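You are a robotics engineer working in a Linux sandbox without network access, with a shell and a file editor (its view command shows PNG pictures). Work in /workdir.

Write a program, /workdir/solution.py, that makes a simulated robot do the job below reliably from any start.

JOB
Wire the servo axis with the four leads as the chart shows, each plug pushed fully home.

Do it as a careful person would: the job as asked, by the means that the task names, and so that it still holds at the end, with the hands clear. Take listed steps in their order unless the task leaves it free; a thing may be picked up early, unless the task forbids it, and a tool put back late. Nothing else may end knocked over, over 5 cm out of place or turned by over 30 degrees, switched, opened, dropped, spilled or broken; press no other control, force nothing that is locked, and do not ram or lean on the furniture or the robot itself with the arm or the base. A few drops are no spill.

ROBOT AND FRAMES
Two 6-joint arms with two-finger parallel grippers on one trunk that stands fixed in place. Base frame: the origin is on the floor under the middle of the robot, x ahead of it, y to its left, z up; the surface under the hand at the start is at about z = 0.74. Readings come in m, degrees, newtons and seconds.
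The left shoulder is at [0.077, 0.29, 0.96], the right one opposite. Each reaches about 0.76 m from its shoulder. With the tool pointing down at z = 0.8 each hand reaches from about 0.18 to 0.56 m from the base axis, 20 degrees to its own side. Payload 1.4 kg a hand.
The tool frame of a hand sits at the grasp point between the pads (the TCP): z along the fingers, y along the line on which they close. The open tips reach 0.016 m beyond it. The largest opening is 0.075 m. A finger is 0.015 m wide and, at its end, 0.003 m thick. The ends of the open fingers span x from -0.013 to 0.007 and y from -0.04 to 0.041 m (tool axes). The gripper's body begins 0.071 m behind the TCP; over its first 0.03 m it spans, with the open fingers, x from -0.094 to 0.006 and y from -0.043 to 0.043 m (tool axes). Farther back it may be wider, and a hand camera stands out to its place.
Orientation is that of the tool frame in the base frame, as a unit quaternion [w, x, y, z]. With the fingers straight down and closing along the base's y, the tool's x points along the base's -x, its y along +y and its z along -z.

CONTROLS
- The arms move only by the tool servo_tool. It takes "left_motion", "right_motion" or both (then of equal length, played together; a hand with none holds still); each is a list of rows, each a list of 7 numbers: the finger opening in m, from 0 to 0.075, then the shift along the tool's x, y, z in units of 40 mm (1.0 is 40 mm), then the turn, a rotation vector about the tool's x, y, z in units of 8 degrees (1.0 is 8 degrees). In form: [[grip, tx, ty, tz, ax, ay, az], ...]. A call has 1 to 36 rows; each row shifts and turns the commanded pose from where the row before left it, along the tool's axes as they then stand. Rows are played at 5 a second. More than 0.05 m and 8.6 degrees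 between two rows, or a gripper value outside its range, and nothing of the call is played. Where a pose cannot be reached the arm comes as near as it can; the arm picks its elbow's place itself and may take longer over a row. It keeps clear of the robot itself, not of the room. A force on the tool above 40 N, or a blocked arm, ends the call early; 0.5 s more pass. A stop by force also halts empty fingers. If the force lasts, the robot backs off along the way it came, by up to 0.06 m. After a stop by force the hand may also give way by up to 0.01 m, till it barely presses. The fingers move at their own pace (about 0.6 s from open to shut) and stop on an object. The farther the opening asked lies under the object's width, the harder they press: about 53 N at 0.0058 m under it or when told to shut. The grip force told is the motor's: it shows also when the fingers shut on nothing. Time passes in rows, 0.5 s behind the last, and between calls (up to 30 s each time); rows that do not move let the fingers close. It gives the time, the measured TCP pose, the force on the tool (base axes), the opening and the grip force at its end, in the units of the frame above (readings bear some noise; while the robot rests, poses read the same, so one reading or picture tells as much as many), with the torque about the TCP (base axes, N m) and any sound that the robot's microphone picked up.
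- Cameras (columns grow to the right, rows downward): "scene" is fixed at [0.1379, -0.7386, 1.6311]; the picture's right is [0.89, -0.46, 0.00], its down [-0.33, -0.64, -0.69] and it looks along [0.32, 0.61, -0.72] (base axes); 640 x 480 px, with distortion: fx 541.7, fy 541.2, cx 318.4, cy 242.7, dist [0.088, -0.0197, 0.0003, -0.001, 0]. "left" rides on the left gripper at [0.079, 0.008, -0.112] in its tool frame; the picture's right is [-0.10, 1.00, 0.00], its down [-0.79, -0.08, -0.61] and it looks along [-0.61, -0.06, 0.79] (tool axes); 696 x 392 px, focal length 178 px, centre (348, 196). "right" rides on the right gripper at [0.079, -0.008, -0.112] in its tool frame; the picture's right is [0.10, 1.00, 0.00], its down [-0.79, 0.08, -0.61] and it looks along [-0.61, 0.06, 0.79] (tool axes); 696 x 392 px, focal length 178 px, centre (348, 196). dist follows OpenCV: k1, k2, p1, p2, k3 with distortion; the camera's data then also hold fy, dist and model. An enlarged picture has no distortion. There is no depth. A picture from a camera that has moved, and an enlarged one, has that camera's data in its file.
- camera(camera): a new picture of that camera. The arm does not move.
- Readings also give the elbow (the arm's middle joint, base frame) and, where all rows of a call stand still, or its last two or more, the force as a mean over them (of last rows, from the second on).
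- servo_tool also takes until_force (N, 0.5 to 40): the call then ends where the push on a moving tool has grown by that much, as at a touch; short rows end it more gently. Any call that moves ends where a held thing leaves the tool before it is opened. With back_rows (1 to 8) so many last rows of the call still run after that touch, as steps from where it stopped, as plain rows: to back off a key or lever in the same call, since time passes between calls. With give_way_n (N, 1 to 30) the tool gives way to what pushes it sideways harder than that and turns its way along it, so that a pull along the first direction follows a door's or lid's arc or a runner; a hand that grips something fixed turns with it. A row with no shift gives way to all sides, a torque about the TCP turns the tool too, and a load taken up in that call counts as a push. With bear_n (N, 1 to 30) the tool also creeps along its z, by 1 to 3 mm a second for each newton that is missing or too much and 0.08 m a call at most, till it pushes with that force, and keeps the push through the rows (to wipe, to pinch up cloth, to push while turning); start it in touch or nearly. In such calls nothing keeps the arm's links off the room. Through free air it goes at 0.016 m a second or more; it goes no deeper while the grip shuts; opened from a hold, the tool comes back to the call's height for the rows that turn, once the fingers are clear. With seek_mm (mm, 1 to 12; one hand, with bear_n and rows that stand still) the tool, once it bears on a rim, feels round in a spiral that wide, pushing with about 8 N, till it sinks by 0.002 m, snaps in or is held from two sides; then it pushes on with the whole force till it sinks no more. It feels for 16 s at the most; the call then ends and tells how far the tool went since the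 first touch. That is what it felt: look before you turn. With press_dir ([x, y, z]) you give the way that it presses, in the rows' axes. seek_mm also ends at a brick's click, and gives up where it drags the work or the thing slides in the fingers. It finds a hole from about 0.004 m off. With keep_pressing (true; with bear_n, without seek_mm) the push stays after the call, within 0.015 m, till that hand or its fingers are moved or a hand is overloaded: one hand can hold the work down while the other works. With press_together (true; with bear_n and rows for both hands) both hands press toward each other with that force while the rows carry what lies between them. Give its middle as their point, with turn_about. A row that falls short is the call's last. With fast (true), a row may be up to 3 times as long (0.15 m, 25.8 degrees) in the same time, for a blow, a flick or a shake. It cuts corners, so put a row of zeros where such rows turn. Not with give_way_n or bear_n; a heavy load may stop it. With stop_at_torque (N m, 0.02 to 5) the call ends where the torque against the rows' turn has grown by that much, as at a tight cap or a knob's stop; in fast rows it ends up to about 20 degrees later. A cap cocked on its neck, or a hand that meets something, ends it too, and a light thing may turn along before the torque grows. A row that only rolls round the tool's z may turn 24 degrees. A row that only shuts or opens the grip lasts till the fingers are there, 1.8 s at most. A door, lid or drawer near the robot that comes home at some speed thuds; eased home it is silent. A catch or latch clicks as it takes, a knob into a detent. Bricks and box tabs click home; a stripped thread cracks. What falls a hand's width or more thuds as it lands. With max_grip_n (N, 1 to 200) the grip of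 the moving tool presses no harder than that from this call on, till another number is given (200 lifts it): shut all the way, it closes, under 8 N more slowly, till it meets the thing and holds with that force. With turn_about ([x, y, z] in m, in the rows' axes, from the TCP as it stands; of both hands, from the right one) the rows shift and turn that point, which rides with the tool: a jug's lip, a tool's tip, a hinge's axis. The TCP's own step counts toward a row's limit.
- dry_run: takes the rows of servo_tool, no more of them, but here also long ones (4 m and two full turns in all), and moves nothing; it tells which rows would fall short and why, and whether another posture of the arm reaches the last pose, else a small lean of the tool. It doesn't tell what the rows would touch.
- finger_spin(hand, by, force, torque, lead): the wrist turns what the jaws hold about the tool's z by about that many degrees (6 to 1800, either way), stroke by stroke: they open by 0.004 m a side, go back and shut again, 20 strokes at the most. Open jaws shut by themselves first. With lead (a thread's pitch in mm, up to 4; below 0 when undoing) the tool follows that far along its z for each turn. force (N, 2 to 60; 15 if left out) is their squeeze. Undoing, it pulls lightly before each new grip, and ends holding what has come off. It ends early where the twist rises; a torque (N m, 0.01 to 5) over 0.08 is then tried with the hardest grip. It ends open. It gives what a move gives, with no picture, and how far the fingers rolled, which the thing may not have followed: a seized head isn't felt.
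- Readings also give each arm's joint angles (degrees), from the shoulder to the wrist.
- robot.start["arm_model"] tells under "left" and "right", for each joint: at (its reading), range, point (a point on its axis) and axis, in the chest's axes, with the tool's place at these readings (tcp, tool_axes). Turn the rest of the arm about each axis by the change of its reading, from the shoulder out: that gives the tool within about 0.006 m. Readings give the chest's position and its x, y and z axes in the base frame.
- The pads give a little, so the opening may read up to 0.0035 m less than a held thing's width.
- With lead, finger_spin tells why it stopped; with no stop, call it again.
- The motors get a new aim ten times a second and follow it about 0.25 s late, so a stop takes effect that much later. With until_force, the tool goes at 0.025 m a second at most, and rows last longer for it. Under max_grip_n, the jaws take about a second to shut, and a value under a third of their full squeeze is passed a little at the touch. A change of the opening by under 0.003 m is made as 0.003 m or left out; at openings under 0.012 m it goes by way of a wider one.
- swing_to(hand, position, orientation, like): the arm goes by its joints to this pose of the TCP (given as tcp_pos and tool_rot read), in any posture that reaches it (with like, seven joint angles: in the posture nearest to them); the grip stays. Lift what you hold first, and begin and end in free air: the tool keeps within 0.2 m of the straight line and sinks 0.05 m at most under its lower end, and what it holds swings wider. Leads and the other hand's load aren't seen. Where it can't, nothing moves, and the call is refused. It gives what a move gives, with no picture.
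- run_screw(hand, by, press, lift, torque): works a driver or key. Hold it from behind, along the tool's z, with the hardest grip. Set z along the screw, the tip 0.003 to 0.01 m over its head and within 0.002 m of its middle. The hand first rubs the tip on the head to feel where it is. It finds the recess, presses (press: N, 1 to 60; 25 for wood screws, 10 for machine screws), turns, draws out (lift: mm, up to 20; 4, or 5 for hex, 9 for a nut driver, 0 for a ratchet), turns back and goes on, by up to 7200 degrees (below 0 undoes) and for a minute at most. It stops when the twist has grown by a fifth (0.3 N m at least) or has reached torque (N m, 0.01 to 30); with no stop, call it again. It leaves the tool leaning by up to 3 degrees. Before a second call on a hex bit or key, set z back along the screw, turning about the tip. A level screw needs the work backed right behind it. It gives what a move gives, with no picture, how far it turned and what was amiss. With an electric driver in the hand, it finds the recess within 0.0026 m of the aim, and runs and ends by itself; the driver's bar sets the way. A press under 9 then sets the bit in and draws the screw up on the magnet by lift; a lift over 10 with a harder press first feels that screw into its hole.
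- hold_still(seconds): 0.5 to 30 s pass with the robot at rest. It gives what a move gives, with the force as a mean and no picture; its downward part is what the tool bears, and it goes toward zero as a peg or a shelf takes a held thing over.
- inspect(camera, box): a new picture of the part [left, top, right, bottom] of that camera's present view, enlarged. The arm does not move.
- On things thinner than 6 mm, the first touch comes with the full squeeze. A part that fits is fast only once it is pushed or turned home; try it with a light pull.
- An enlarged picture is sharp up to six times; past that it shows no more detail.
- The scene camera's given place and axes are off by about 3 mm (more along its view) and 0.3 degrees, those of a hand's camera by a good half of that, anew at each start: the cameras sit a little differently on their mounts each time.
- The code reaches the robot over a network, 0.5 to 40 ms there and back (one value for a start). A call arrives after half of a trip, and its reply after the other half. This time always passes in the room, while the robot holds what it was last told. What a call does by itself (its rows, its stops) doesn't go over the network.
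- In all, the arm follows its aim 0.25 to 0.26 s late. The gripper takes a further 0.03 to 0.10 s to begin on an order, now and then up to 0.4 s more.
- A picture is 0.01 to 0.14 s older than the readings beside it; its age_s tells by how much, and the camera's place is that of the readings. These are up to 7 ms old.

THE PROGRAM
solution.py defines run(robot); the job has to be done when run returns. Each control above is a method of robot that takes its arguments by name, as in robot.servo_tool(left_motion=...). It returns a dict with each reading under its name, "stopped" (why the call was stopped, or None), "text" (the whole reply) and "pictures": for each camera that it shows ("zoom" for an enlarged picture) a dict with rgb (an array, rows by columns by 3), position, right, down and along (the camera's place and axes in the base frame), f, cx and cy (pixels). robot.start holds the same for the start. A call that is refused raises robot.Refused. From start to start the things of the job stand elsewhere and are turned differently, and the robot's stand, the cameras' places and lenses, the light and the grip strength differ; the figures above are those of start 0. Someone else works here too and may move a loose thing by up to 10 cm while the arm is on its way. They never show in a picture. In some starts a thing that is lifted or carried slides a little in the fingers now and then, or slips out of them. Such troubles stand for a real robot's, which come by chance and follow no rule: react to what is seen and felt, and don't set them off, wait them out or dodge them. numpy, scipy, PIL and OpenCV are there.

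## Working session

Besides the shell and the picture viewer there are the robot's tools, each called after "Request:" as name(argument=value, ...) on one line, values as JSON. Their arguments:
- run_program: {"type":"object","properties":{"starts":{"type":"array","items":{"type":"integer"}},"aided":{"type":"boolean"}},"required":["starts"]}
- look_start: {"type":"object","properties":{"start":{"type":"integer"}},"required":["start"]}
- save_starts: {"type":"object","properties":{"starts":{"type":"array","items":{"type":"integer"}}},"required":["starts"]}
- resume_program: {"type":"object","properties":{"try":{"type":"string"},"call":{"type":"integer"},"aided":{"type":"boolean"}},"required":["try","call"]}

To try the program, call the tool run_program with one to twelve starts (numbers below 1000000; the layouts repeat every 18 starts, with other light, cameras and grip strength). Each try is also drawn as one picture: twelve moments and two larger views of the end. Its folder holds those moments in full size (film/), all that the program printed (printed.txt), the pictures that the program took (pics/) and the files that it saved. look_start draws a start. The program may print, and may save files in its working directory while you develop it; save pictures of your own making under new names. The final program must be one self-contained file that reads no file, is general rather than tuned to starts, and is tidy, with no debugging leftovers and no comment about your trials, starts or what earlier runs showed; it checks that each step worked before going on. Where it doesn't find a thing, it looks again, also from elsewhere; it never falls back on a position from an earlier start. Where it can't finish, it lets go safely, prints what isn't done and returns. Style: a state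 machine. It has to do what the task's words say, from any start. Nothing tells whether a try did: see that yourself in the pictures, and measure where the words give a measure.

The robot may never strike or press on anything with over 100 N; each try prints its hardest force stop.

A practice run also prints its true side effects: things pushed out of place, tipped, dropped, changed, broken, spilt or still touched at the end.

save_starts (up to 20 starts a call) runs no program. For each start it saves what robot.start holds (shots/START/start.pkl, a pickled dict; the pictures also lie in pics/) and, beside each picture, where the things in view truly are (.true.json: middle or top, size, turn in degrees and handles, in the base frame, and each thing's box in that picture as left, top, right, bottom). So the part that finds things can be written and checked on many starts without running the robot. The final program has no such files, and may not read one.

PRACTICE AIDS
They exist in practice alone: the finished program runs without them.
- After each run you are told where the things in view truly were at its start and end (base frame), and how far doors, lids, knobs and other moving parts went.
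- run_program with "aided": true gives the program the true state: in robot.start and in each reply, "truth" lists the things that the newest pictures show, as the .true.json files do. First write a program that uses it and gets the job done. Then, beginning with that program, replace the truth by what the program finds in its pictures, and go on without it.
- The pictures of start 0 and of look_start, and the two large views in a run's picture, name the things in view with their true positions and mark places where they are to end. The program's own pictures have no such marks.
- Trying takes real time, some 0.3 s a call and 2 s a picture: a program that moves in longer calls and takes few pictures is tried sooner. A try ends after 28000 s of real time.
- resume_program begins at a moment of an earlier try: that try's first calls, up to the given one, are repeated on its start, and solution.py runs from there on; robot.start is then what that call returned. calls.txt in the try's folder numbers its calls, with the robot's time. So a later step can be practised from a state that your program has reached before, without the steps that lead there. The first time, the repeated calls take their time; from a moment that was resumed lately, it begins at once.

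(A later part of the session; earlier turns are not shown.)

```bash
cd /workdir; cat src/70_job.py
```

```text
# ---------------------------------------------------------------- the job

# where the hand looks at the panel from to calibrate itself: place (from the row's middle, toward
# the arm's own side), heading, tilt and lean, and the place along the row that it looks at
SIGHTINGS = (((-0.12, 0.22, 0.11), -45, 35, 0, 0.08), ((-0.06, 0.26, 0.12), 0, 10, 0, 0.17),
             ((-0.14, 0.10, 0.17), 0, 18, -20, 0.06), ((-0.09, 0.10, 0.08), 0, 45, 22, 0.08),
             ((-0.10, 0.04, 0.10), 28, 25, 0, 0.09), ((-0.06, -0.06, 0.07), 0, 45, 0, -0.05))
STANDOFF = 0.025
GAP = 3 * MM
PUSHES = (20, 25, 28)
SETBACKS = 14


class Socket:
    """A socket that the chart wants a plug in."""

    def __init__(self, name, kind, arm):
        self.name, self.kind, self.arm = name, kind, arm
        self.offset = pose([0, SOCKETS[name][0] * MM, 0])
        self.twin, self.done, self.setbacks = None, False, 0


class Wiring:
    """The state machine. Each state is a method that returns the next one."""

    def __init__(self, robot):
        self.link = Link(robot)
        self.arms = [Arm(self.link, side) for side in ("left", "right")]
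        self.room, self.drawing = Room(), Panel()
        self.panel, self.sockets = None, []
        self.socket = self.plug = self.grasp = self.held = self.mouth = None
        self.failed_grasps = []

    def run(self):
        state = self.survey
        while state:
            state = state()

    # ---- helpers

    @property
    def kind(self):
        return self.socket.kind

    @property
    def load(self):
        return () if self.held is None else carry(inverse(self.held), self.kind.corners)

    def go(self, goal, **options):
        poses = route(self.room, self.arm, goal, self.load, **options)
        return poses is not None and self.arm.play(poses, rest=1)

    def park(self):
        self.arm.opening = 0.04
        return any(self.go(pose([0.31, self.arm.sign * 0.46, height], tool_axes(self.arm.sign * 45 * DEG, 15 * DEG)))
                   for height in (0.94, 0.92, 0.96))

    def use(self, arm):
        if arm is not self.arm:
            self.park()
            self.arm = arm

    def setback(self, state, why):
        """Count a failed step against the socket and go on with that state, or give the socket up."""
        self.socket.setbacks += 1
        if self.socket.setbacks < SETBACKS:
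            return state
        return self.choose if self.held is None else self.put_down

    def see_panel(self, at, zoom, reach):
        view = self.arm.look(at, zoom)
        return view, self.drawing.locate(view, inverse(view.camera) @ self.panel, reach, 4)

    def see_plug(self, place, zoom, expected=None):
        """The pose of the plug that lies at about that place, from a close look; None if there is none."""
        view = self.arm.look(place, zoom)
        blobs = [(blob, spot) for blob, spot in blobs_on_table(view, self.kind) if np.linalg.norm(spot - place) < 0.045]
        return lying_plug(*min(blobs, key=lambda found: np.linalg.norm(found[1] - place)), expected) if blobs else None

    def see_held(self):
        """Measure how the plug sits between the fingers; False if it is no longer there."""
        arm, seen = self.arm, None
        if abs(arm.reading("grip_width") - self.grasp.width) < 4 * MM:
            view = arm.look(carry(arm.tool @ inverse(self.held), self.kind.middle), 6)
            seen = held_plug(view, self.kind, inverse(self.held @ arm.mount))
        if seen is not None:
            self.held = inverse(arm.mount @ seen)
        return seen is not None

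    def can_plug(self, held):
        home = self.panel @ self.socket.offset @ held
        return (freedom(self.room, self.arm, home, self.grasp.opening) > 0
                and freedom(self.room, self.arm, pose(-STANDOFF * self.panel[:3, 0]) @ home, self.grasp.opening) > 0)

    # ---- states

    def survey(self):
        """Find the devices and the chart, and calibrate each arm against the panel."""
        self.room.put("unseen devices", np.eye(4), (0.42, -0.8, 0.7), (1, 0.8, TABLE_Z + 0.11))
        self.room.put("unseen chart", np.eye(4), (0.58, -0.5, 0.7), (1, 0.5, TABLE_Z + 0.29))
        for self.arm in self.arms:
            self.park()
        calibration, chart = Calibration(self.arms), None
        for arm in self.arms:
            self.use(arm)
            if not self.calibrate(calibration):
                print("The devices were not found.")
                return self.finish
            chart = chart or self.see_chart()
        if chart is None:
            print("The chart could not be read.")
            return self.finish
        self.room.drop("unseen")
        self.room.put("chart", chart[0], (-0.02, -0.23, -0.02), (0.2, 0.23, 0.32))
        for colour, names in chart[1].items():
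            places = {name: SOCKETS[name][0] * MM - ROW_MIDDLE for name in names}
            arm = self.arms[0 if sum(places.values()) > 0 else 1]
            outer, inner = (Socket(name, KINDS[colour], arm)
                            for name in sorted(names, key=lambda name: -arm.sign * places[name]))
            outer.twin, inner.twin = inner, outer
            self.sockets.append((-arm.sign * (arm is self.arm), abs(places[outer.name]), outer, inner))
        self.sockets = [socket for entry in sorted(self.sockets, key=lambda entry: (entry[2].arm is not self.arm, entry[1]))
                        for socket in entry[2:]]
        return self.choose

    def calibrate(self, calibration):
        arm, found = self.arm, None
        for x, y, heading in ((0.33, 0.08, -10), (0.33, 0.2, -25), (0.34, -0.04, 0), (0.36, 0.3, -40)):
            if self.go(pose([x, arm.sign * y, 0.93], tool_axes(arm.sign * heading * DEG, 45 * DEG))):
                view = arm.look(carry(arm.camera, [0, -0.4, 1]), 1.8)
                if found := self.drawing.discover(view):
                    break
        if not found:
            return False
        table = np.stack(np.meshgrid(np.linspace(-0.1, -0.02, 20), np.linspace(-0.1, 0.2, 20), -SOCKET_HEIGHT), -1)
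        grey = np.median(sample(view.rgb, view.pixels(found[0], table[:, :, 0])), axis=(0, 1))
        arm.balance = grey.mean() / grey
        self.learn(calibration, found)
        for place, heading, tilt, lean, along in SIGHTINGS:
            target = self.panel @ pose(np.multiply(place, (1, arm.sign, 1)) + (0, ROW_MIDDLE, 0),
                                       tool_axes(*np.radians([arm.sign * heading, tilt, arm.sign * lean])))
            if freedom(self.room, arm, target, arm.span) > 0 and self.go(target):
                _, found = self.see_panel(carry(self.panel, [0, ROW_MIDDLE + arm.sign * along, 0]), 2, 25)
                if found:
                    self.learn(calibration, found)
        return True

    def learn(self, calibration, found):
        calibration.add(self.arm, *found)
        self.panel = calibration.panel
        self.room.drop("unseen devices")
        for index, (left, right, depth, top) in enumerate(CASES):
            front = 0 if index != 3 else 6
            self.room.put(f"device {index}", self.panel, np.array([front, right, -60]) * MM,
                          np.array([depth, left, top]) * MM)

    def see_chart(self):
        arm = self.arm
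        for y, heading in ((0.02, 0), (0.14, -15), (-0.08, 10)):
            if self.go(self.panel @ pose([-0.08, ROW_MIDDLE + arm.sign * y, 0.24],
                                         tool_axes(arm.sign * heading * DEG, 62 * DEG))):
                if chart := find_chart(arm.look(carry(self.panel, [0.26, ROW_MIDDLE, 0.1]), 2.5)):
                    return chart
        return None

    def choose(self):
        """Take up the next socket: on each side the inner lead first, and of each lead the outer end."""
        for socket in self.sockets:
            if not socket.done and socket.setbacks < SETBACKS:
                self.use(socket.arm)
                self.socket, self.failed_grasps = socket, []
                return self.find
        return self.finish

    def lookouts(self):
        """Places where the free plugs may lie, likeliest first, each with headings to look from."""
        sign, y = self.arm.sign, self.socket.twin.offset[1, 3]
        end = ROW_MIDDLE + sign * ROW_HALF
        beside = [(0.03, end + sign * 0.13, 80), (-0.1, end + sign * 0.05, 20), (0.14, end + sign * 0.14, 30)]
        before = [(-0.08, y + sign * 0.04, 0), (-0.12, y, -40)]
        places = before + beside if self.socket.twin.done else beside + before
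        if self.plug is not None:
            places.insert(0, (*carry(inverse(self.panel) @ self.plug, self.kind.middle)[:2], 10))
        places += [(0.02, end + sign * 0.28, 60), (-0.1, y - sign * 0.15, 0)]
        return [(carry(self.panel, [x, y, 0.008 - SOCKET_HEIGHT]), sign * np.radians(heading + np.array([0, -25, 25, -50])))
                for x, y, heading in places]

    def find(self):
        """Look for the lead's free plugs and choose one, and a way to take it."""
        arm, wanted, plugs = self.arm, 1 if self.socket.twin.done else 2, []
        arm.opening = 0.0
        self.room.drop("loose")
        others = []
        for point, headings in self.lookouts():
            if not any(self.go(target) for target in vantage(self.room, arm, point, 0.3, headings)):
                continue
            view = arm.look(point, 1.3)
            for kind in KINDS.values():
                for _, place in blobs_on_table(view, kind):
                    if self.room.hides(view.camera[:3, 3], place):
                        continue
                    others.append(place)
                    if kind is self.kind and all(np.linalg.norm(carry(plug, kind.middle) - place) > 0.02 for plug in plugs):
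                        plug = self.see_plug(place, 6)
                        plugs += [] if plug is None else [plug]
            plans = sorted(((*self.plan_grasp(plug, others), plug) for plug in plugs), key=lambda plan: plan[0])
            if plans and (plans[0][0] < 2 or len(plugs) >= wanted):
                break
        if not plugs:
            self.plug = None
            return self.setback(self.find, "no plug seen")
        _, self.grasp, self.plug = plans[0]
        self.others = others
        if self.grasp is None:
            return self.setback(self.find, "no grasp")
        return self.reach

    def plan_grasp(self, plug, others):
        frame, on_side = upright(plug, self.kind)
        self.room.drop("loose")
        for index, place in enumerate(others):
            if np.linalg.norm(place - carry(plug, self.kind.middle)) > 0.02:
                self.room.put(f"loose {index}", pose(place), [-7 * MM] * 3, [7 * MM] * 3)
        grasps = [grasp for grasp in Grasp.all(self.kind, on_side) if grasp.manner not in self.failed_grasps]
        plan = best_grasp(self.room, self.arm, frame, grasps)
        self.room.drop("loose")
        return plan

    def reach(self):
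        """Bring the open fingers round the plug, following it if it has been moved."""
        arm, kind = self.arm, self.kind
        for attempt in range(4):
            arm.opening = self.grasp.opening
            hover = raised(upright(self.plug, kind)[0] @ self.grasp.tool, HOVER)
            if not self.go(hover, lowest=TRAVEL_Z if gap(arm.aim, hover)[0] > 0.025 else 0):
                self.failed_grasps.append(self.grasp.manner)
                return self.setback(self.find, "no way to the plug")
            seen = self.see_plug(carry(self.plug, kind.middle), 4.5, self.plug)
            if seen is None:
                return self.setback(self.find, "plug gone")
            (distance, angle), self.plug = gap(upright(seen, kind)[0], upright(self.plug, kind)[0]), seen
            target = upright(seen, kind)[0] @ self.grasp.tool
            if (upright(seen, kind)[1] != self.grasp.on_side or distance > 0.02 or angle > 20 * DEG
                    or freedom(self.room, arm, target, arm.opening) <= 0):
                _, self.grasp = self.plan_grasp(seen, self.others)
                if self.grasp is None:
                    return self.setback(self.find, "no grasp any more")
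            elif distance < 0.008 and angle < 10 * DEG:
                bias = arm.aim @ inverse(arm.tool)
                if (arm.move(bias @ raised(target, 0.022), bias @ target, pace=0.01)
                        and arm.settle(target, 1.5 * MM, tries=3)):
                    return self.grip
                arm.move(raised(arm.aim, HOVER))
                self.failed_grasps.append(self.grasp.manner)
                return self.setback(self.find, "fingers did not get down")
        return self.setback(self.find, "plug not settled")

    def grip(self):
        """Close the fingers, lift the plug and see how it is held."""
        arm = self.arm
        if abs(arm.grip(0.0) - self.grasp.width) > 3.5 * MM:
            self.failed_grasps.append(self.grasp.manner)
            return self.setback(self.let_go, "wrong width")
        self.held = self.grasp.held
        if not (arm.move(raised(arm.aim, 0.045), pace=0.012) and self.see_held()):
            return self.setback(self.let_go, "not in hand")
        return self.draw_out

    def let_go(self):
        """Open the fingers and take them up and away."""
        arm, self.held = self.arm, None
        arm.grip(self.grasp.opening)
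        arm.move(raised(arm.aim, HOVER), pace=0.012)
        return self.find if self.socket.setbacks < SETBACKS else self.choose

    def draw_out(self):
        """Take the lead to the free table before the devices, round the end of their row."""
        arm, sign = self.arm, self.arm.sign
        if not self.socket.twin.done:
            x, y, _ = carry(inverse(self.panel), arm.tool[:3, 3])
            if x > -0.03:
                y = ROW_MIDDLE + sign * max(sign * (y - ROW_MIDDLE), ROW_HALF + 0.08)
            for heading in (heading_of(arm.tool @ inverse(self.held)), sign * 60 * DEG):
                goal = self.panel @ pose([-0.11, y, 0.045], level(heading)) @ self.held
                if x > -0.09 and freedom(self.room, arm, goal, arm.span) > 0:
                    if not self.go(goal, pace=0.02):
                        return self.setback(self.put_down, "draw out stopped")
                    break
        return self.carry_over if not self.grasp.on_side and self.can_plug(self.held) else self.put_down

    def put_down(self):
        """Lay the plug flat where it can be taken again from behind."""
        arm, kind, sign = self.arm, self.kind, self.arm.sign
        if not self.see_held():
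            return self.let_go
        here = inverse(self.panel) @ arm.tool @ inverse(self.held)
        again, places = Grasp(kind, False, 46), []
        near = self.socket.twin.offset[1, 3] + sign * (0.04 if self.socket.twin.done else 0.22)
        rolls = (55, -55) if self.grasp.on_side else (0, 15, -15)
        for x in (-0.06, -0.09, -0.12):
            for y in near + np.arange(-0.12, 0.13, 0.04):
                for heading in np.arange(-90, 91, 30):
                    for roll in rolls:
                        cost = abs(x + 0.09) / 0.03 + abs(y - near) / 0.05 + abs(heading - sign * 30) / 40 + abs(roll) / 10
                        places.append((cost, x, y, heading * DEG, roll * DEG))
        for _, x, y, heading, roll in sorted(places):
            flat = self.panel @ pose([x, y, kind.height / 2 - SOCKET_HEIGHT], level(heading))
            goal = flat @ pose(axes=level(0, 0, roll)) @ self.held
            corners = carry(goal, np.r_[self.load, [[0, side * self.grasp.opening / 2, 0.016] for side in (-1, 1)]])
            goal = raised(goal, TABLE_Z + 1.5 * MM - corners[:, 2].min())
            if (freedom(self.room, arm, goal, self.grasp.opening) > 0.3
                    and freedom(self.room, arm, flat @ again.tool, again.opening) > 0.8
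                    and self.go(raised(goal, 0.02), pace=0.025)):
                arm.move(raised(arm.aim, goal[2, 3] - arm.tool[2, 3]), pace=0.008)
                self.plug = flat
                break
        return self.let_go

    def carry_over(self):
        """Bring the plug before its socket."""
        goal = self.panel @ self.socket.offset @ pose([-self.kind.nose - STANDOFF, 0, 0]) @ self.held
        if not self.go(goal, pace=0.02):
            return self.setback(self.put_down, "carry stopped")
        return self.align

    def see_mouth(self, reach):
        """Measure the socket and the held plug in one picture; the plug's pose in the socket's frame, or None."""
        arm = self.arm
        view, found = self.see_panel(carry(arm.tool @ inverse(self.held), [0.01, 0, 0]), 3, reach)
        if not found:
            return None
        self.mouth = view.camera @ found[0] @ self.socket.offset
        expected = inverse(self.held @ arm.mount)
        seen, support, _ = track_plug(view, expected, self.kind, (expected, spread_of(1, 1.5)), 2.5 * MM)
        if (support < 0.6 or gap(seen, expected)[0] > 1.2 * MM) and not self.see_held():
            return None
        return inverse(self.mouth) @ arm.tool @ inverse(self.held)

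    def align(self):
        """Set the nose just before the socket's mouth, by sight."""
        arm, nose = self.arm, self.kind.nose
        if not self.see_held():
            return self.setback(self.let_go, "plug lost")
        if not self.can_plug(self.held):
            return self.setback(self.put_down, "plug slid")
        for attempt in range(6):
            plug = self.see_mouth(3 if attempt else 15)
            if plug is None:
                return self.setback(self.back_off, "mouth not seen")
            miss = carry(plug, [nose, 0, 0]) + [GAP, 0, 0]
            if np.hypot(*miss[1:]) < (0.5 + 0.1 * attempt) * MM and abs(miss[0]) < 2 * MM:
                return self.push
            target = self.mouth @ pose([-nose - GAP, 0, 0]) @ self.held
            if attempt == 0:
                arm.move(arm.aim @ inverse(arm.tool) @ target, pace=0.008)
            arm.settle(target, 0.4 * MM)
        return self.push

    def press(self, force):
        """Push the plug along the socket's axis with that force and ease off; gives how far it went."""
        arm, axis = self.arm, self.mouth[:3, 0]
        before, aim = arm.tool @ inverse(self.held), arm.aim
        ramp = list(np.linspace(0, force, int(force / 4) + 2))
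        arm.press(aim, [axis * value for value in ramp[1:] + [force] * 3 + ramp[::-1]], before[:3, 3])
        self.snapped = self.snapped or bool(self.link.readings.get("heard"))
        return (arm.tool @ inverse(self.held) - before)[:3, 3] @ axis

    def push(self):
        """Feel the nose into the socket, then push it home."""
        arm, axis, self.snapped = self.arm, self.mouth[:3, 0], False
        arm.move(pose(axis * (GAP + 1 * MM)) @ arm.aim, pace=0.002)
        for force in (8, *PUSHES):
            advance = self.press(force)
            arm.move(pose(axis * max(advance, 0)) @ arm.aim, pace=0.008, rest=0)
            plug = self.see_mouth(3)
            if plug is None:
                return self.setback(self.back_off, "mouth lost")
            if self.snapped:
                return self.release
            if plug[0, 3] + self.kind.nose < 0.7 * MM and force > 8:
                break
        return self.setback(self.back_off, "not home")

    def back_off(self):
        """Draw the plug back from the panel for another try."""
        arm = self.arm
        arm.move(pose(-0.018 * self.panel[:3, 0]) @ arm.aim, pace=0.006)
        return self.align

    def release(self):
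        """Open the fingers and draw them back and up."""
        arm, socket = self.arm, self.socket
        arm.grip(self.grasp.width + 10 * MM)
        self.held = self.plug = None
        arm.move(pose(-0.02 * self.panel[:3, 0]) @ raised(arm.aim, 0.05), pace=0.01)
        socket.done = True
        half = np.array([socket.kind.width, socket.kind.height]) / 2
        self.room.put(socket.name, self.panel @ socket.offset, (-socket.kind.length - 0.01, *-half), (0, *half))
        self.see_panel(carry(self.panel @ socket.offset, socket.kind.middle), 3, 5)
        return self.choose

    def finish(self):
        """Take the hands away and say what is not done."""
        self.park()
        for socket in self.sockets:
            if not socket.done:
                print(f"Not done: the {socket.kind.name} lead is not plugged into {socket.name}.")
        return None


def run(robot):
    Wiring(robot).run()
```

```bash
cd /workdir; cat src/50_arm.py; cat dev/devlog.py
```

```text
# ---------------------------------------------------------------- the arms

class Link:
    """The line to the robot; keeps its newest readings."""

    def __init__(self, robot):
        self.robot = robot
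        self.readings = robot.start

    def call(self, control, **arguments):
        reply = getattr(self.robot, control)(**arguments)
        if "left_tcp_pos" in reply:
            self.readings = reply
        return reply


class Arm:
    """One arm with its gripper and camera. Its poses are true ones, as far as it is calibrated."""

    def __init__(self, link, side):
        start = link.robot.start
        self.link, self.side = link, side
        self.sign = 1 if side == "left" else -1
        chest = pose(start["chest position"], np.array(start["chest axes"]).T)
        self.kinematics = Kinematics(start["arm_model"][side], chest)
        self.lens = View(start["pictures"][side])
        self.mount = self.given_mount = inverse(self.read_tool) @ self.lens.camera
        self.balance = np.ones(3)
        self.command, self.posture = self.read_tool, self.angles
        self.opening = self.reading("grip_width")

    def reading(self, name):
        return self.link.readings[f"{self.side}_{name}"]

    @property
    def read_tool(self):
        w, x, y, z = self.reading("tool_rot")
        return pose(self.reading("tcp_pos"), Rotation.from_quat([x, y, z, w]).as_matrix())

    @property
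    def angles(self):
        return np.radians(self.reading("joint angles"))[self.kinematics.used]

    @property
    def tool(self):
        return inverse(self.kinematics.misreading(self.angles)) @ self.read_tool

    @property
    def aim(self):
        return inverse(self.kinematics.misreading(self.posture)) @ self.command

    @property
    def camera(self):
        return self.tool @ self.mount

    @property
    def span(self):
        """How far apart the fingers are or are about to be."""
        return round(max(self.opening, self.reading("grip_width")), 3)

    def look(self, at, zoom):
        """A picture from the hand, enlarged about that point."""
        size = self.lens.size / zoom
        corner = np.clip(self.lens.pixels(inverse(self.camera), at) - size / 2, 0, self.lens.size - size)
        box = [int(round(v)) for v in (*corner, *(corner + size))]
        view = View(self.link.call("inspect", camera=self.side, box=box)["pictures"]["zoom"], self.balance)
        view.camera = self.camera
        return view

    def row(self, target):
        posture = self.kinematics.solve(target, self.posture)
        if posture is not None:
            self.posture = posture
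        command = self.kinematics.misreading(self.posture) @ target
        step = inverse(self.command) @ command
        shift, spin = step[:3, 3] / 0.04, turn_vector(step) / (8 * DEG)
        share = 1 / max(1.0, np.linalg.norm(shift) / 1.2, np.linalg.norm(spin) / 1.05)
        self.command = rigid(self.command @ pose(0.04 * share * shift, turn(8 * DEG * share * spin)))
        return [float(v) for v in (np.clip(self.opening, 0, 0.075), *(share * shift), *(share * spin))]

    def play(self, targets, rest=0, **options):
        """Go through the poses, one a row; False if the robot stopped on the way."""
        targets = list(targets) + list(targets[-1:]) * rest
        for first in range(0, len(targets), 36):
            rows = [self.row(target) for target in targets[first:first + 36]]
            reply = self.link.call("servo_tool", **{f"{self.side}_motion": rows}, **options)
            if reply["stopped"] or "out of reach" in reply["text"]:
                self.command, self.posture = self.read_tool, self.angles
                return False
        return True

    def move(self, *waypoints, pace=0.02, rest=1, **options):
        """Go through the poses in straight lines, at most pace metres a row."""
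        return self.play(line(self.aim, *waypoints, pace=pace), rest, **options)

    def grip(self, opening, **options):
        self.opening = opening
        self.play([self.aim], rest=2, **options)
        return self.reading("grip_width")

    def settle(self, target, tolerance, tries=4):
        """Bring the soft arm to the pose, by aiming beyond it by what it lacks."""
        for _ in range(tries):
            distance, angle = gap(self.tool, target)
            if distance < tolerance and angle < 0.7 * DEG + 5 * tolerance:
                return True
            aim = blend(self.aim, self.aim @ inverse(self.tool) @ target, 1.0 if distance > 2 * MM else 0.7)
            if gap(aim, target)[0] > 0.015 or not self.move(aim, pace=0.008):
                return False
        return gap(self.tool, target)[0] < 2 * tolerance

    def press(self, held, forces, at):
        """Stay at the pose while pressing with these forces, one a row, at that point."""
        angles = self.angles
        return self.play([self.kinematics.shift(angles, self.kinematics.lead(angles, force, at)) @ held
                          for force in forces])


class Calibration:
    """Finds the panel's place, and each arm's joint offsets, camera mount and footing, from sightings."""

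    SPREAD = np.r_[np.full(6, 2.5 * DEG), spread_of(1.8, 0.2), spread_of(2.5, 0.7)]

    def __init__(self, arms):
        self.arms, self.sightings, self.unknowns = arms, [], None

    @property
    def panel(self):
        x, y, heading = self.unknowns[:3]
        return pose([x, y, TABLE_Z + SOCKET_HEIGHT], level(heading))

    def add(self, arm, seen, points):
        """Take in the panel's pose in the arm's camera, and the points on it that bore this out."""
        if self.unknowns is None:
            first = arm.camera @ seen
            self.unknowns = np.r_[first[:2, 3], heading_of(first), np.zeros(len(self.SPREAD) * len(self.arms))]
        middle = pose(points.mean(axis=0))
        self.sightings.append((arm, arm.angles, arm.read_tool, middle, seen @ middle))
        fit = least_squares(self.misses, self.unknowns, loss="soft_l1", f_scale=2, x_scale=0.01, max_nfev=12)
        self.misses(fit.x)

    def misses(self, unknowns):
        self.unknowns = unknowns
        own = unknowns[3:].reshape(len(self.arms), -1)
        for arm, values in zip(self.arms, own):
            arm.kinematics.offsets = values[:6]
            arm.mount = arm.given_mount @ pose(values[6:9], turn(values[9:12]))
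            shoulder = pose(arm.kinematics.points[0])
            arm.kinematics.footing = shoulder @ pose(values[12:15], turn(values[15:])) @ inverse(shoulder)
        misses, panel = [(own / self.SPREAD).ravel()], self.panel
        for arm, angles, read, middle, seen in self.sightings:
            error = inverse(arm.kinematics.misreading(angles) @ panel @ middle) @ read @ arm.mount @ seen
            misses.append(np.r_[error[:3, 3], cv2.Rodrigues(error[:3, :3])[0].ravel()] / spread_of(1.0, 0.35))
        return np.concatenate(misses)


import pickle, time as _time, traceback
np.set_printoptions(precision=1, suppress=True, linewidth=200)
LOG = []
NOTES = {}
TRACE = open('trace.txt', 'w', buffering=1)
T0 = _time.time()
def say(*a): print(*a, file=TRACE)
def show(T): return f"{T[:3,3]*1000} {np.array([heading_of(T),np.arcsin(np.clip(T[2,0],-1,1)),np.arctan2(T[2,1],T[2,2])])/DEG}"
_call = Link.call
NPIC = [0]
def _logged(self, control, **k):
    o = _call(self, control, **k)
    LOG.append(dict(name=control, args=k, out=o, readings={a: b for a, b in self.readings.items() if a not in ('pictures', 'truth', 'text', 'arm_model')}, notes=dict(NOTES)))
    extra = [l for l in o.get('text', '').split('\n') if l and not l.startswith(('left_', 'right_', 'chest', 'time', 'right joints', 'left joints'))]
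    if control == 'servo_tool' and (extra or o.get('stopped')): say('      !', len(LOG), o.get('stopped'), str(extra)[:260])
    return o
Link.call = _logged
_look = Arm.look
def _looked(self, *a, **k):
    v = _look(self, *a, **k); LOG[-1].update(camera=v.camera, balance=self.balance, side=self.side, tool=self.tool, at=a[0]); return v
Arm.look = _looked
def truth_plugs(colour):
    for e in LOG[::-1]:
        if 'truth' in e['out']: return [(np.array(t['centre']) * 1000, (t['yaw'] + 270) % 360 - 180, t['tilt']) for t in e['out']['truth'] if t['name'] == colour + ' plug']
    return []
def _wrap(name, after=None, state=False):
    f = getattr(Wiring, name)
    def g(self, *a, **k):
        if state:
            NOTES.update(state=name, socket=self.socket and self.socket.name, colour=self.socket and self.kind.name)
            say(f"{name.upper()} {self.socket.name if self.socket else ''} call {len(LOG)} t={self.link.readings['time']:.0f} real={_time.time()-T0:.0f}")
        r = f(self, *a, **k)
        if after: after(self, r, *a)
        return r
    g.__name__ = name
    setattr(Wiring, name, g)
def _mid(self, F): return F @ pose([(self.kind.nose - self.kind.length) / 2, 0, 0])
def _plug(self, r, *a):
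    LOG[-1].update(plug=r, place=a[0], expected=a[2] if len(a) > 2 else None)
    say('   plug', len(LOG), None if r is None else show(_mid(self, r)), 'true', sorted(truth_plugs(self.kind.name), key=lambda t: np.linalg.norm(t[0] / 1000 - a[0]))[:1])
def _held(self, r, *a):
    LOG[-1].update(plug=self.arm.tool @ inverse(self.held)); h = self.held
    say('   held', len(LOG), r, 'tip', carry(h, [0, 0, .016]) * 1000, 'tilt/yaw/lean', np.array([np.arctan2(h[0, 2], -h[2, 2]), np.arcsin(-h[0, 1]), np.arcsin(h[2, 1])]) / DEG, 'w', self.arm.reading('grip_width'))
def _mouth(self, r, *a):
    if r is not None: LOG[-1].update(plug=self.arm.tool @ inverse(self.held))
    say('   mouth', len(LOG), None if r is None else show(r @ pose([self.kind.nose, 0, 0])), 'true', [t[0] for t in truth_plugs(self.kind.name) if t[0][2] > 775])
SETS = []
def _set(self, r, *a): say('   SETBACK', a[1] if len(a) > 1 else ''); SETS.append(f"{self.socket.name}:{NOTES.get('state')}")
for _n in DEV_STATES if 'DEV_STATES' in globals() else 'survey choose reach grip let_go draw_out put_down carry_over align push back_off release finish drag inspect'.split():
    if hasattr(Wiring, _n): _wrap(_n, state=True)
_wrap('find', lambda s, r: say('   grasp', s.grasp and s.grasp.manner, s.grasp and s.grasp.on_side, 'true', truth_plugs(s.kind.name)), True)
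_wrap('see_plug', _plug); _wrap('see_held', _held); _wrap('see_mouth', _mouth); _wrap('setback', _set)
_wrap('press', lambda s, r, *a: say('   press', a, r if not isinstance(r, float) else round(r * 1000, 1)))
_wrap('see_chart', lambda s, r: say('   chart', r and (show(r[0]), r[1]['green'])))
_wrap('learn', lambda s, r, c, f: say('   sighting', len(f[1]), show(s.panel), np.abs(c.misses(c.unknowns)[-6:])))
_wrap('go', lambda s, r, *a: r or say('   no go', show(a[0])))
def run(robot):
    w = Wiring(robot)
    try:
        w.run()
    except Exception:
        say(traceback.format_exc()); print(traceback.format_exc()[-600:])
    finally:
        print(f"done {sum(s.done for s in w.sockets)} real {_time.time()-T0:.0f}s setbacks {len(SETS)}")
        for e in LOG:
            for p in (e['out'].get('pictures') or {}).values(): p['rgb'] = None
        pickle.dump(dict(start=robot.start, log=LOG, panel=w.panel), open('log.pkl', 'wb'))
```

```bash
cd /workdir; cat src/10_geometry.py src/20_view.py
```

```text
import cv2
import numpy as np
from PIL import Image, ImageDraw, ImageFont
from scipy.optimize import least_squares
from scipy.spatial import ConvexHull
from scipy.spatial.transform import Rotation

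MM = 0.001
DEG = np.pi / 180
TABLE_Z = 0.74


# ---------------------------------------------------------------- geometry

def turn(vector):
    return cv2.Rodrigues(np.asarray(vector, float))[0]


def turn_vector(matrix):
    return Rotation.from_matrix(matrix[:3, :3]).as_rotvec()


def pose(place=(0, 0, 0), axes=np.eye(3)):
    result = np.eye(4)
    result[:3, :3], result[:3, 3] = axes, place
    return result


def inverse(frame):
    return pose(-frame[:3, :3].T @ frame[:3, 3], frame[:3, :3].T)


def rigid(frame):
    """The pose without the rounding errors that repeated products leave in its axes."""
    return pose(frame[:3, 3], turn(turn_vector(frame)))


def carry(frame, points):
    return np.asarray(points, float) @ frame[:3, :3].T + frame[:3, 3]


def level(heading, pitch=0.0, roll=0.0):
    """Axes with x along the heading, raised by pitch and rolled about itself."""
    return turn([0, 0, heading]) @ turn([0, -pitch, 0]) @ turn([roll, 0, 0])


def heading_of(frame):
    return np.arctan2(frame[1, 0], frame[0, 0])


def wrap(angle):
    return (angle + np.pi) % (2 * np.pi) - np.pi


def tool_axes(heading, tilt=0.0, lean=0.0):
    """Fingers down, tilted toward the heading and leaning sideways; the camera is behind them."""
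    return level(heading, 0, lean) @ turn([0, -tilt, 0]) @ np.diag([-1.0, 1.0, -1.0])


def gap(first, second):
    """Distance and angle between two poses."""
    return (np.linalg.norm(first[:3, 3] - second[:3, 3]),
            np.linalg.norm(turn_vector(first[:3, :3].T @ second[:3, :3])))


def blend(first, second, share):
    spin = turn_vector(first[:3, :3].T @ second[:3, :3])
    return pose(first[:3, 3] + share * (second[:3, 3] - first[:3, 3]), first[:3, :3] @ turn(share * spin))


def raised(frame, height):
    return pose([0, 0, height]) @ frame


def line(origin, *waypoints, pace):
    """Poses along straight lines through the waypoints, at most pace metres apart."""
    poses = []
    for target in waypoints:
        distance, angle = gap(origin, target)
        count = max(1, int(np.ceil(max(distance / pace, angle / min(7.5 * DEG, 5 * pace)))))
        poses += [blend(origin, target, (i + 1) / count) for i in range(count)]
        origin = target
    return poses


class Kinematics:
    """Forward and inverse kinematics of one arm. Joint angles are as the motors read them."""

    STIFFNESS = np.array([80, 80, 80, 10.5, 9, 10])

    def __init__(self, model, chest):
        self.used = [i for i, (low, high) in enumerate(model["range"]) if high > low]
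        self.zero = np.radians(model["at"])[self.used]
        self.low, self.high = np.radians(model["range"])[self.used].T
        self.points = carry(chest, model["point"])[self.used]
        axes = np.array(model["axis"])[self.used] @ chest[:3, :3].T
        self.axes = axes / np.linalg.norm(axes, axis=1, keepdims=True)
        tool = Rotation.from_matrix(np.array(model["tool_axes"]).T).as_matrix()
        self.tool = chest @ pose(model["tcp"], tool)
        self.offsets, self.footing = np.zeros(len(self.used)), np.eye(4)

    def chain(self, angles, frame):
        points, axes = [], []
        for point, axis, change in zip(self.points, self.axes, angles - self.zero):
            points.append(frame[:3, :3] @ point + frame[:3, 3])
            axes.append(frame[:3, :3] @ axis)
            spin = turn(axis * change)
            frame = frame @ pose(point - spin @ point, spin)
        return frame @ self.tool, np.array(points), np.array(axes)

    def forward(self, angles):
        """The tool's true pose, and each joint's point and axis."""
        return self.chain(angles + self.offsets, self.footing)

    def shift(self, angles, change):
        """The motion of the tool that goes with that change of the joints."""
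        return self.forward(angles + change)[0] @ inverse(self.forward(angles)[0])

    def misreading(self, angles):
        """What turns a true pose of the tool into the one that the motors read."""
        return self.chain(angles, np.eye(4))[0] @ inverse(self.forward(angles)[0])

    def lead(self, angles, force, at):
        """How far the soft joints must be aimed ahead to press with that force at that point."""
        _, points, axes = self.forward(angles)
        return np.sum(axes * np.cross(at - points, force), axis=1) / self.STIFFNESS

    def solve(self, target, angles):
        """Joint angles for the tool pose, starting from the given ones, or None."""
        for _ in range(30):
            tool, points, axes = self.forward(angles)
            error = np.r_[target[:3, 3] - tool[:3, 3],
                          0.2 * cv2.Rodrigues(target[:3, :3] @ tool[:3, :3].T)[0].ravel()]
            if np.linalg.norm(error) < 0.3 * MM:
                return angles
            jacobian = np.c_[np.cross(axes, tool[:3, 3] - points), 0.2 * axes].T
            step = np.linalg.solve(jacobian.T @ jacobian + 1e-4 * np.eye(len(angles)), jacobian.T @ error)
            angles = np.clip(angles + step * min(1.0, 0.4 / np.abs(step).max()), self.low, self.high)
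        return None

    def posture(self, target):
        """Joint angles for the tool pose, wherever the arm stands now, or None."""
        bearing, known = (np.arctan2(*(point - self.points[0])[1::-1]) for point in (target[:3, 3], self.points[3]))
        base = self.zero[0] + self.axes[0, 2] * wrap(bearing - known)
        return self.solve(target, np.r_[base, np.radians([30, 90, 50, 90, 0])])

    def margin(self, angles):
        """How far the posture is from the nearest joint stop and from a stretched or folded elbow."""
        return min(np.min(angles - self.low), np.min(self.high - angles), angles[2] - 12 * DEG, 165 * DEG - angles[2])


# ---------------------------------------------------------------- pictures and pose fitting

class View:
    """One undistorted picture. Poses of things in it are given in the camera's frame."""

    def __init__(self, picture, balance=np.ones(3)):
        self.rgb = picture["rgb"].astype(np.float32) * balance.astype(np.float32)
        self.f = picture["f"]
        self.centre = np.array([picture["cx"], picture["cy"]]) - 0.5
        self.size = np.array(self.rgb.shape[1::-1])
        axes = np.c_[picture["right"], picture["down"], picture["along"]]
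        self.camera = pose(picture["position"], Rotation.from_matrix(axes).as_matrix())
        self.grey = cv2.cvtColor(self.rgb, cv2.COLOR_RGB2GRAY)

    def pixels(self, frame, points):
        seen = carry(frame, points)
        return self.f * seen[..., :2] / np.maximum(seen[..., 2:], 0.01) + self.centre

    def holds(self, pixels, border=0):
        return np.all((pixels >= border) & (pixels <= self.size - 1 - border), axis=-1)

    def ray(self, pixel):
        flat = (np.asarray(pixel) - self.centre) / self.f
        return np.concatenate([flat, np.ones_like(flat[..., :1])], axis=-1)

    def on_level(self, pixels, height):
        """Where the pixels' rays meet the level plane at that height, in the base frame."""
        rays = self.ray(pixels) @ self.camera[:3, :3].T
        return self.camera[:3, 3] + rays * (height - self.camera[2, 3]) / np.minimum(rays[..., 2:], -0.02)


def sample(image, pixels):
    pixels = pixels.astype(np.float32)
    return cv2.remap(image, pixels[..., 0], pixels[..., 1], cv2.INTER_LINEAR, borderMode=cv2.BORDER_REPLICATE)


def peak_shift(before, at, after):
    """Where the parabola through three values peaks, from the middle one."""
    return np.clip(0.5 * (before - after) / np.minimum(before + after - 2 * at, -1e-9), -0.5, 0.5)


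def fit_pose(view, frame, points, targets, normals, weights, scale, prior):
    """Move the frame till its points meet the targets along the normals; outliers count little.

    prior is (pose, six standard deviations along and about that pose's axes). Gives the frame
    and the points' misses in pixels.
    """
    expected, spread = rigid(prior[0]), prior[1]
    offset = inverse(expected) @ frame
    drift = np.r_[offset[:3, 3], turn_vector(offset)]
    for _ in range(8):
        seen = carry(frame, points)
        miss = np.sum(normals * (view.pixels(frame, points) - targets), axis=1)
        slope = np.c_[normals, -np.sum(normals * seen[:, :2], axis=1) / seen[:, 2]]
        slope = slope * (view.f / seen[:, 2:]) @ expected[:3, :3]
        jacobian = np.c_[slope, np.cross(points @ turn(drift[3:]).T, slope)]
        trust = weights / (scale ** 2 + miss ** 2) / (1 + (miss / (3 * scale)) ** 2)
        drift -= np.linalg.solve(jacobian.T @ (jacobian * trust[:, None]) + np.diag(spread ** -2.0),
                                 jacobian.T @ (trust * miss) + drift / spread ** 2)
        frame = expected @ pose(drift[:3], turn(drift[3:]))
    return frame, np.sum(normals * (view.pixels(frame, points) - targets), axis=1)


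def spread_of(millimetres, degrees):
    return np.r_[np.broadcast_to(millimetres, 3) * MM, np.broadcast_to(degrees, 3) * DEG]
```

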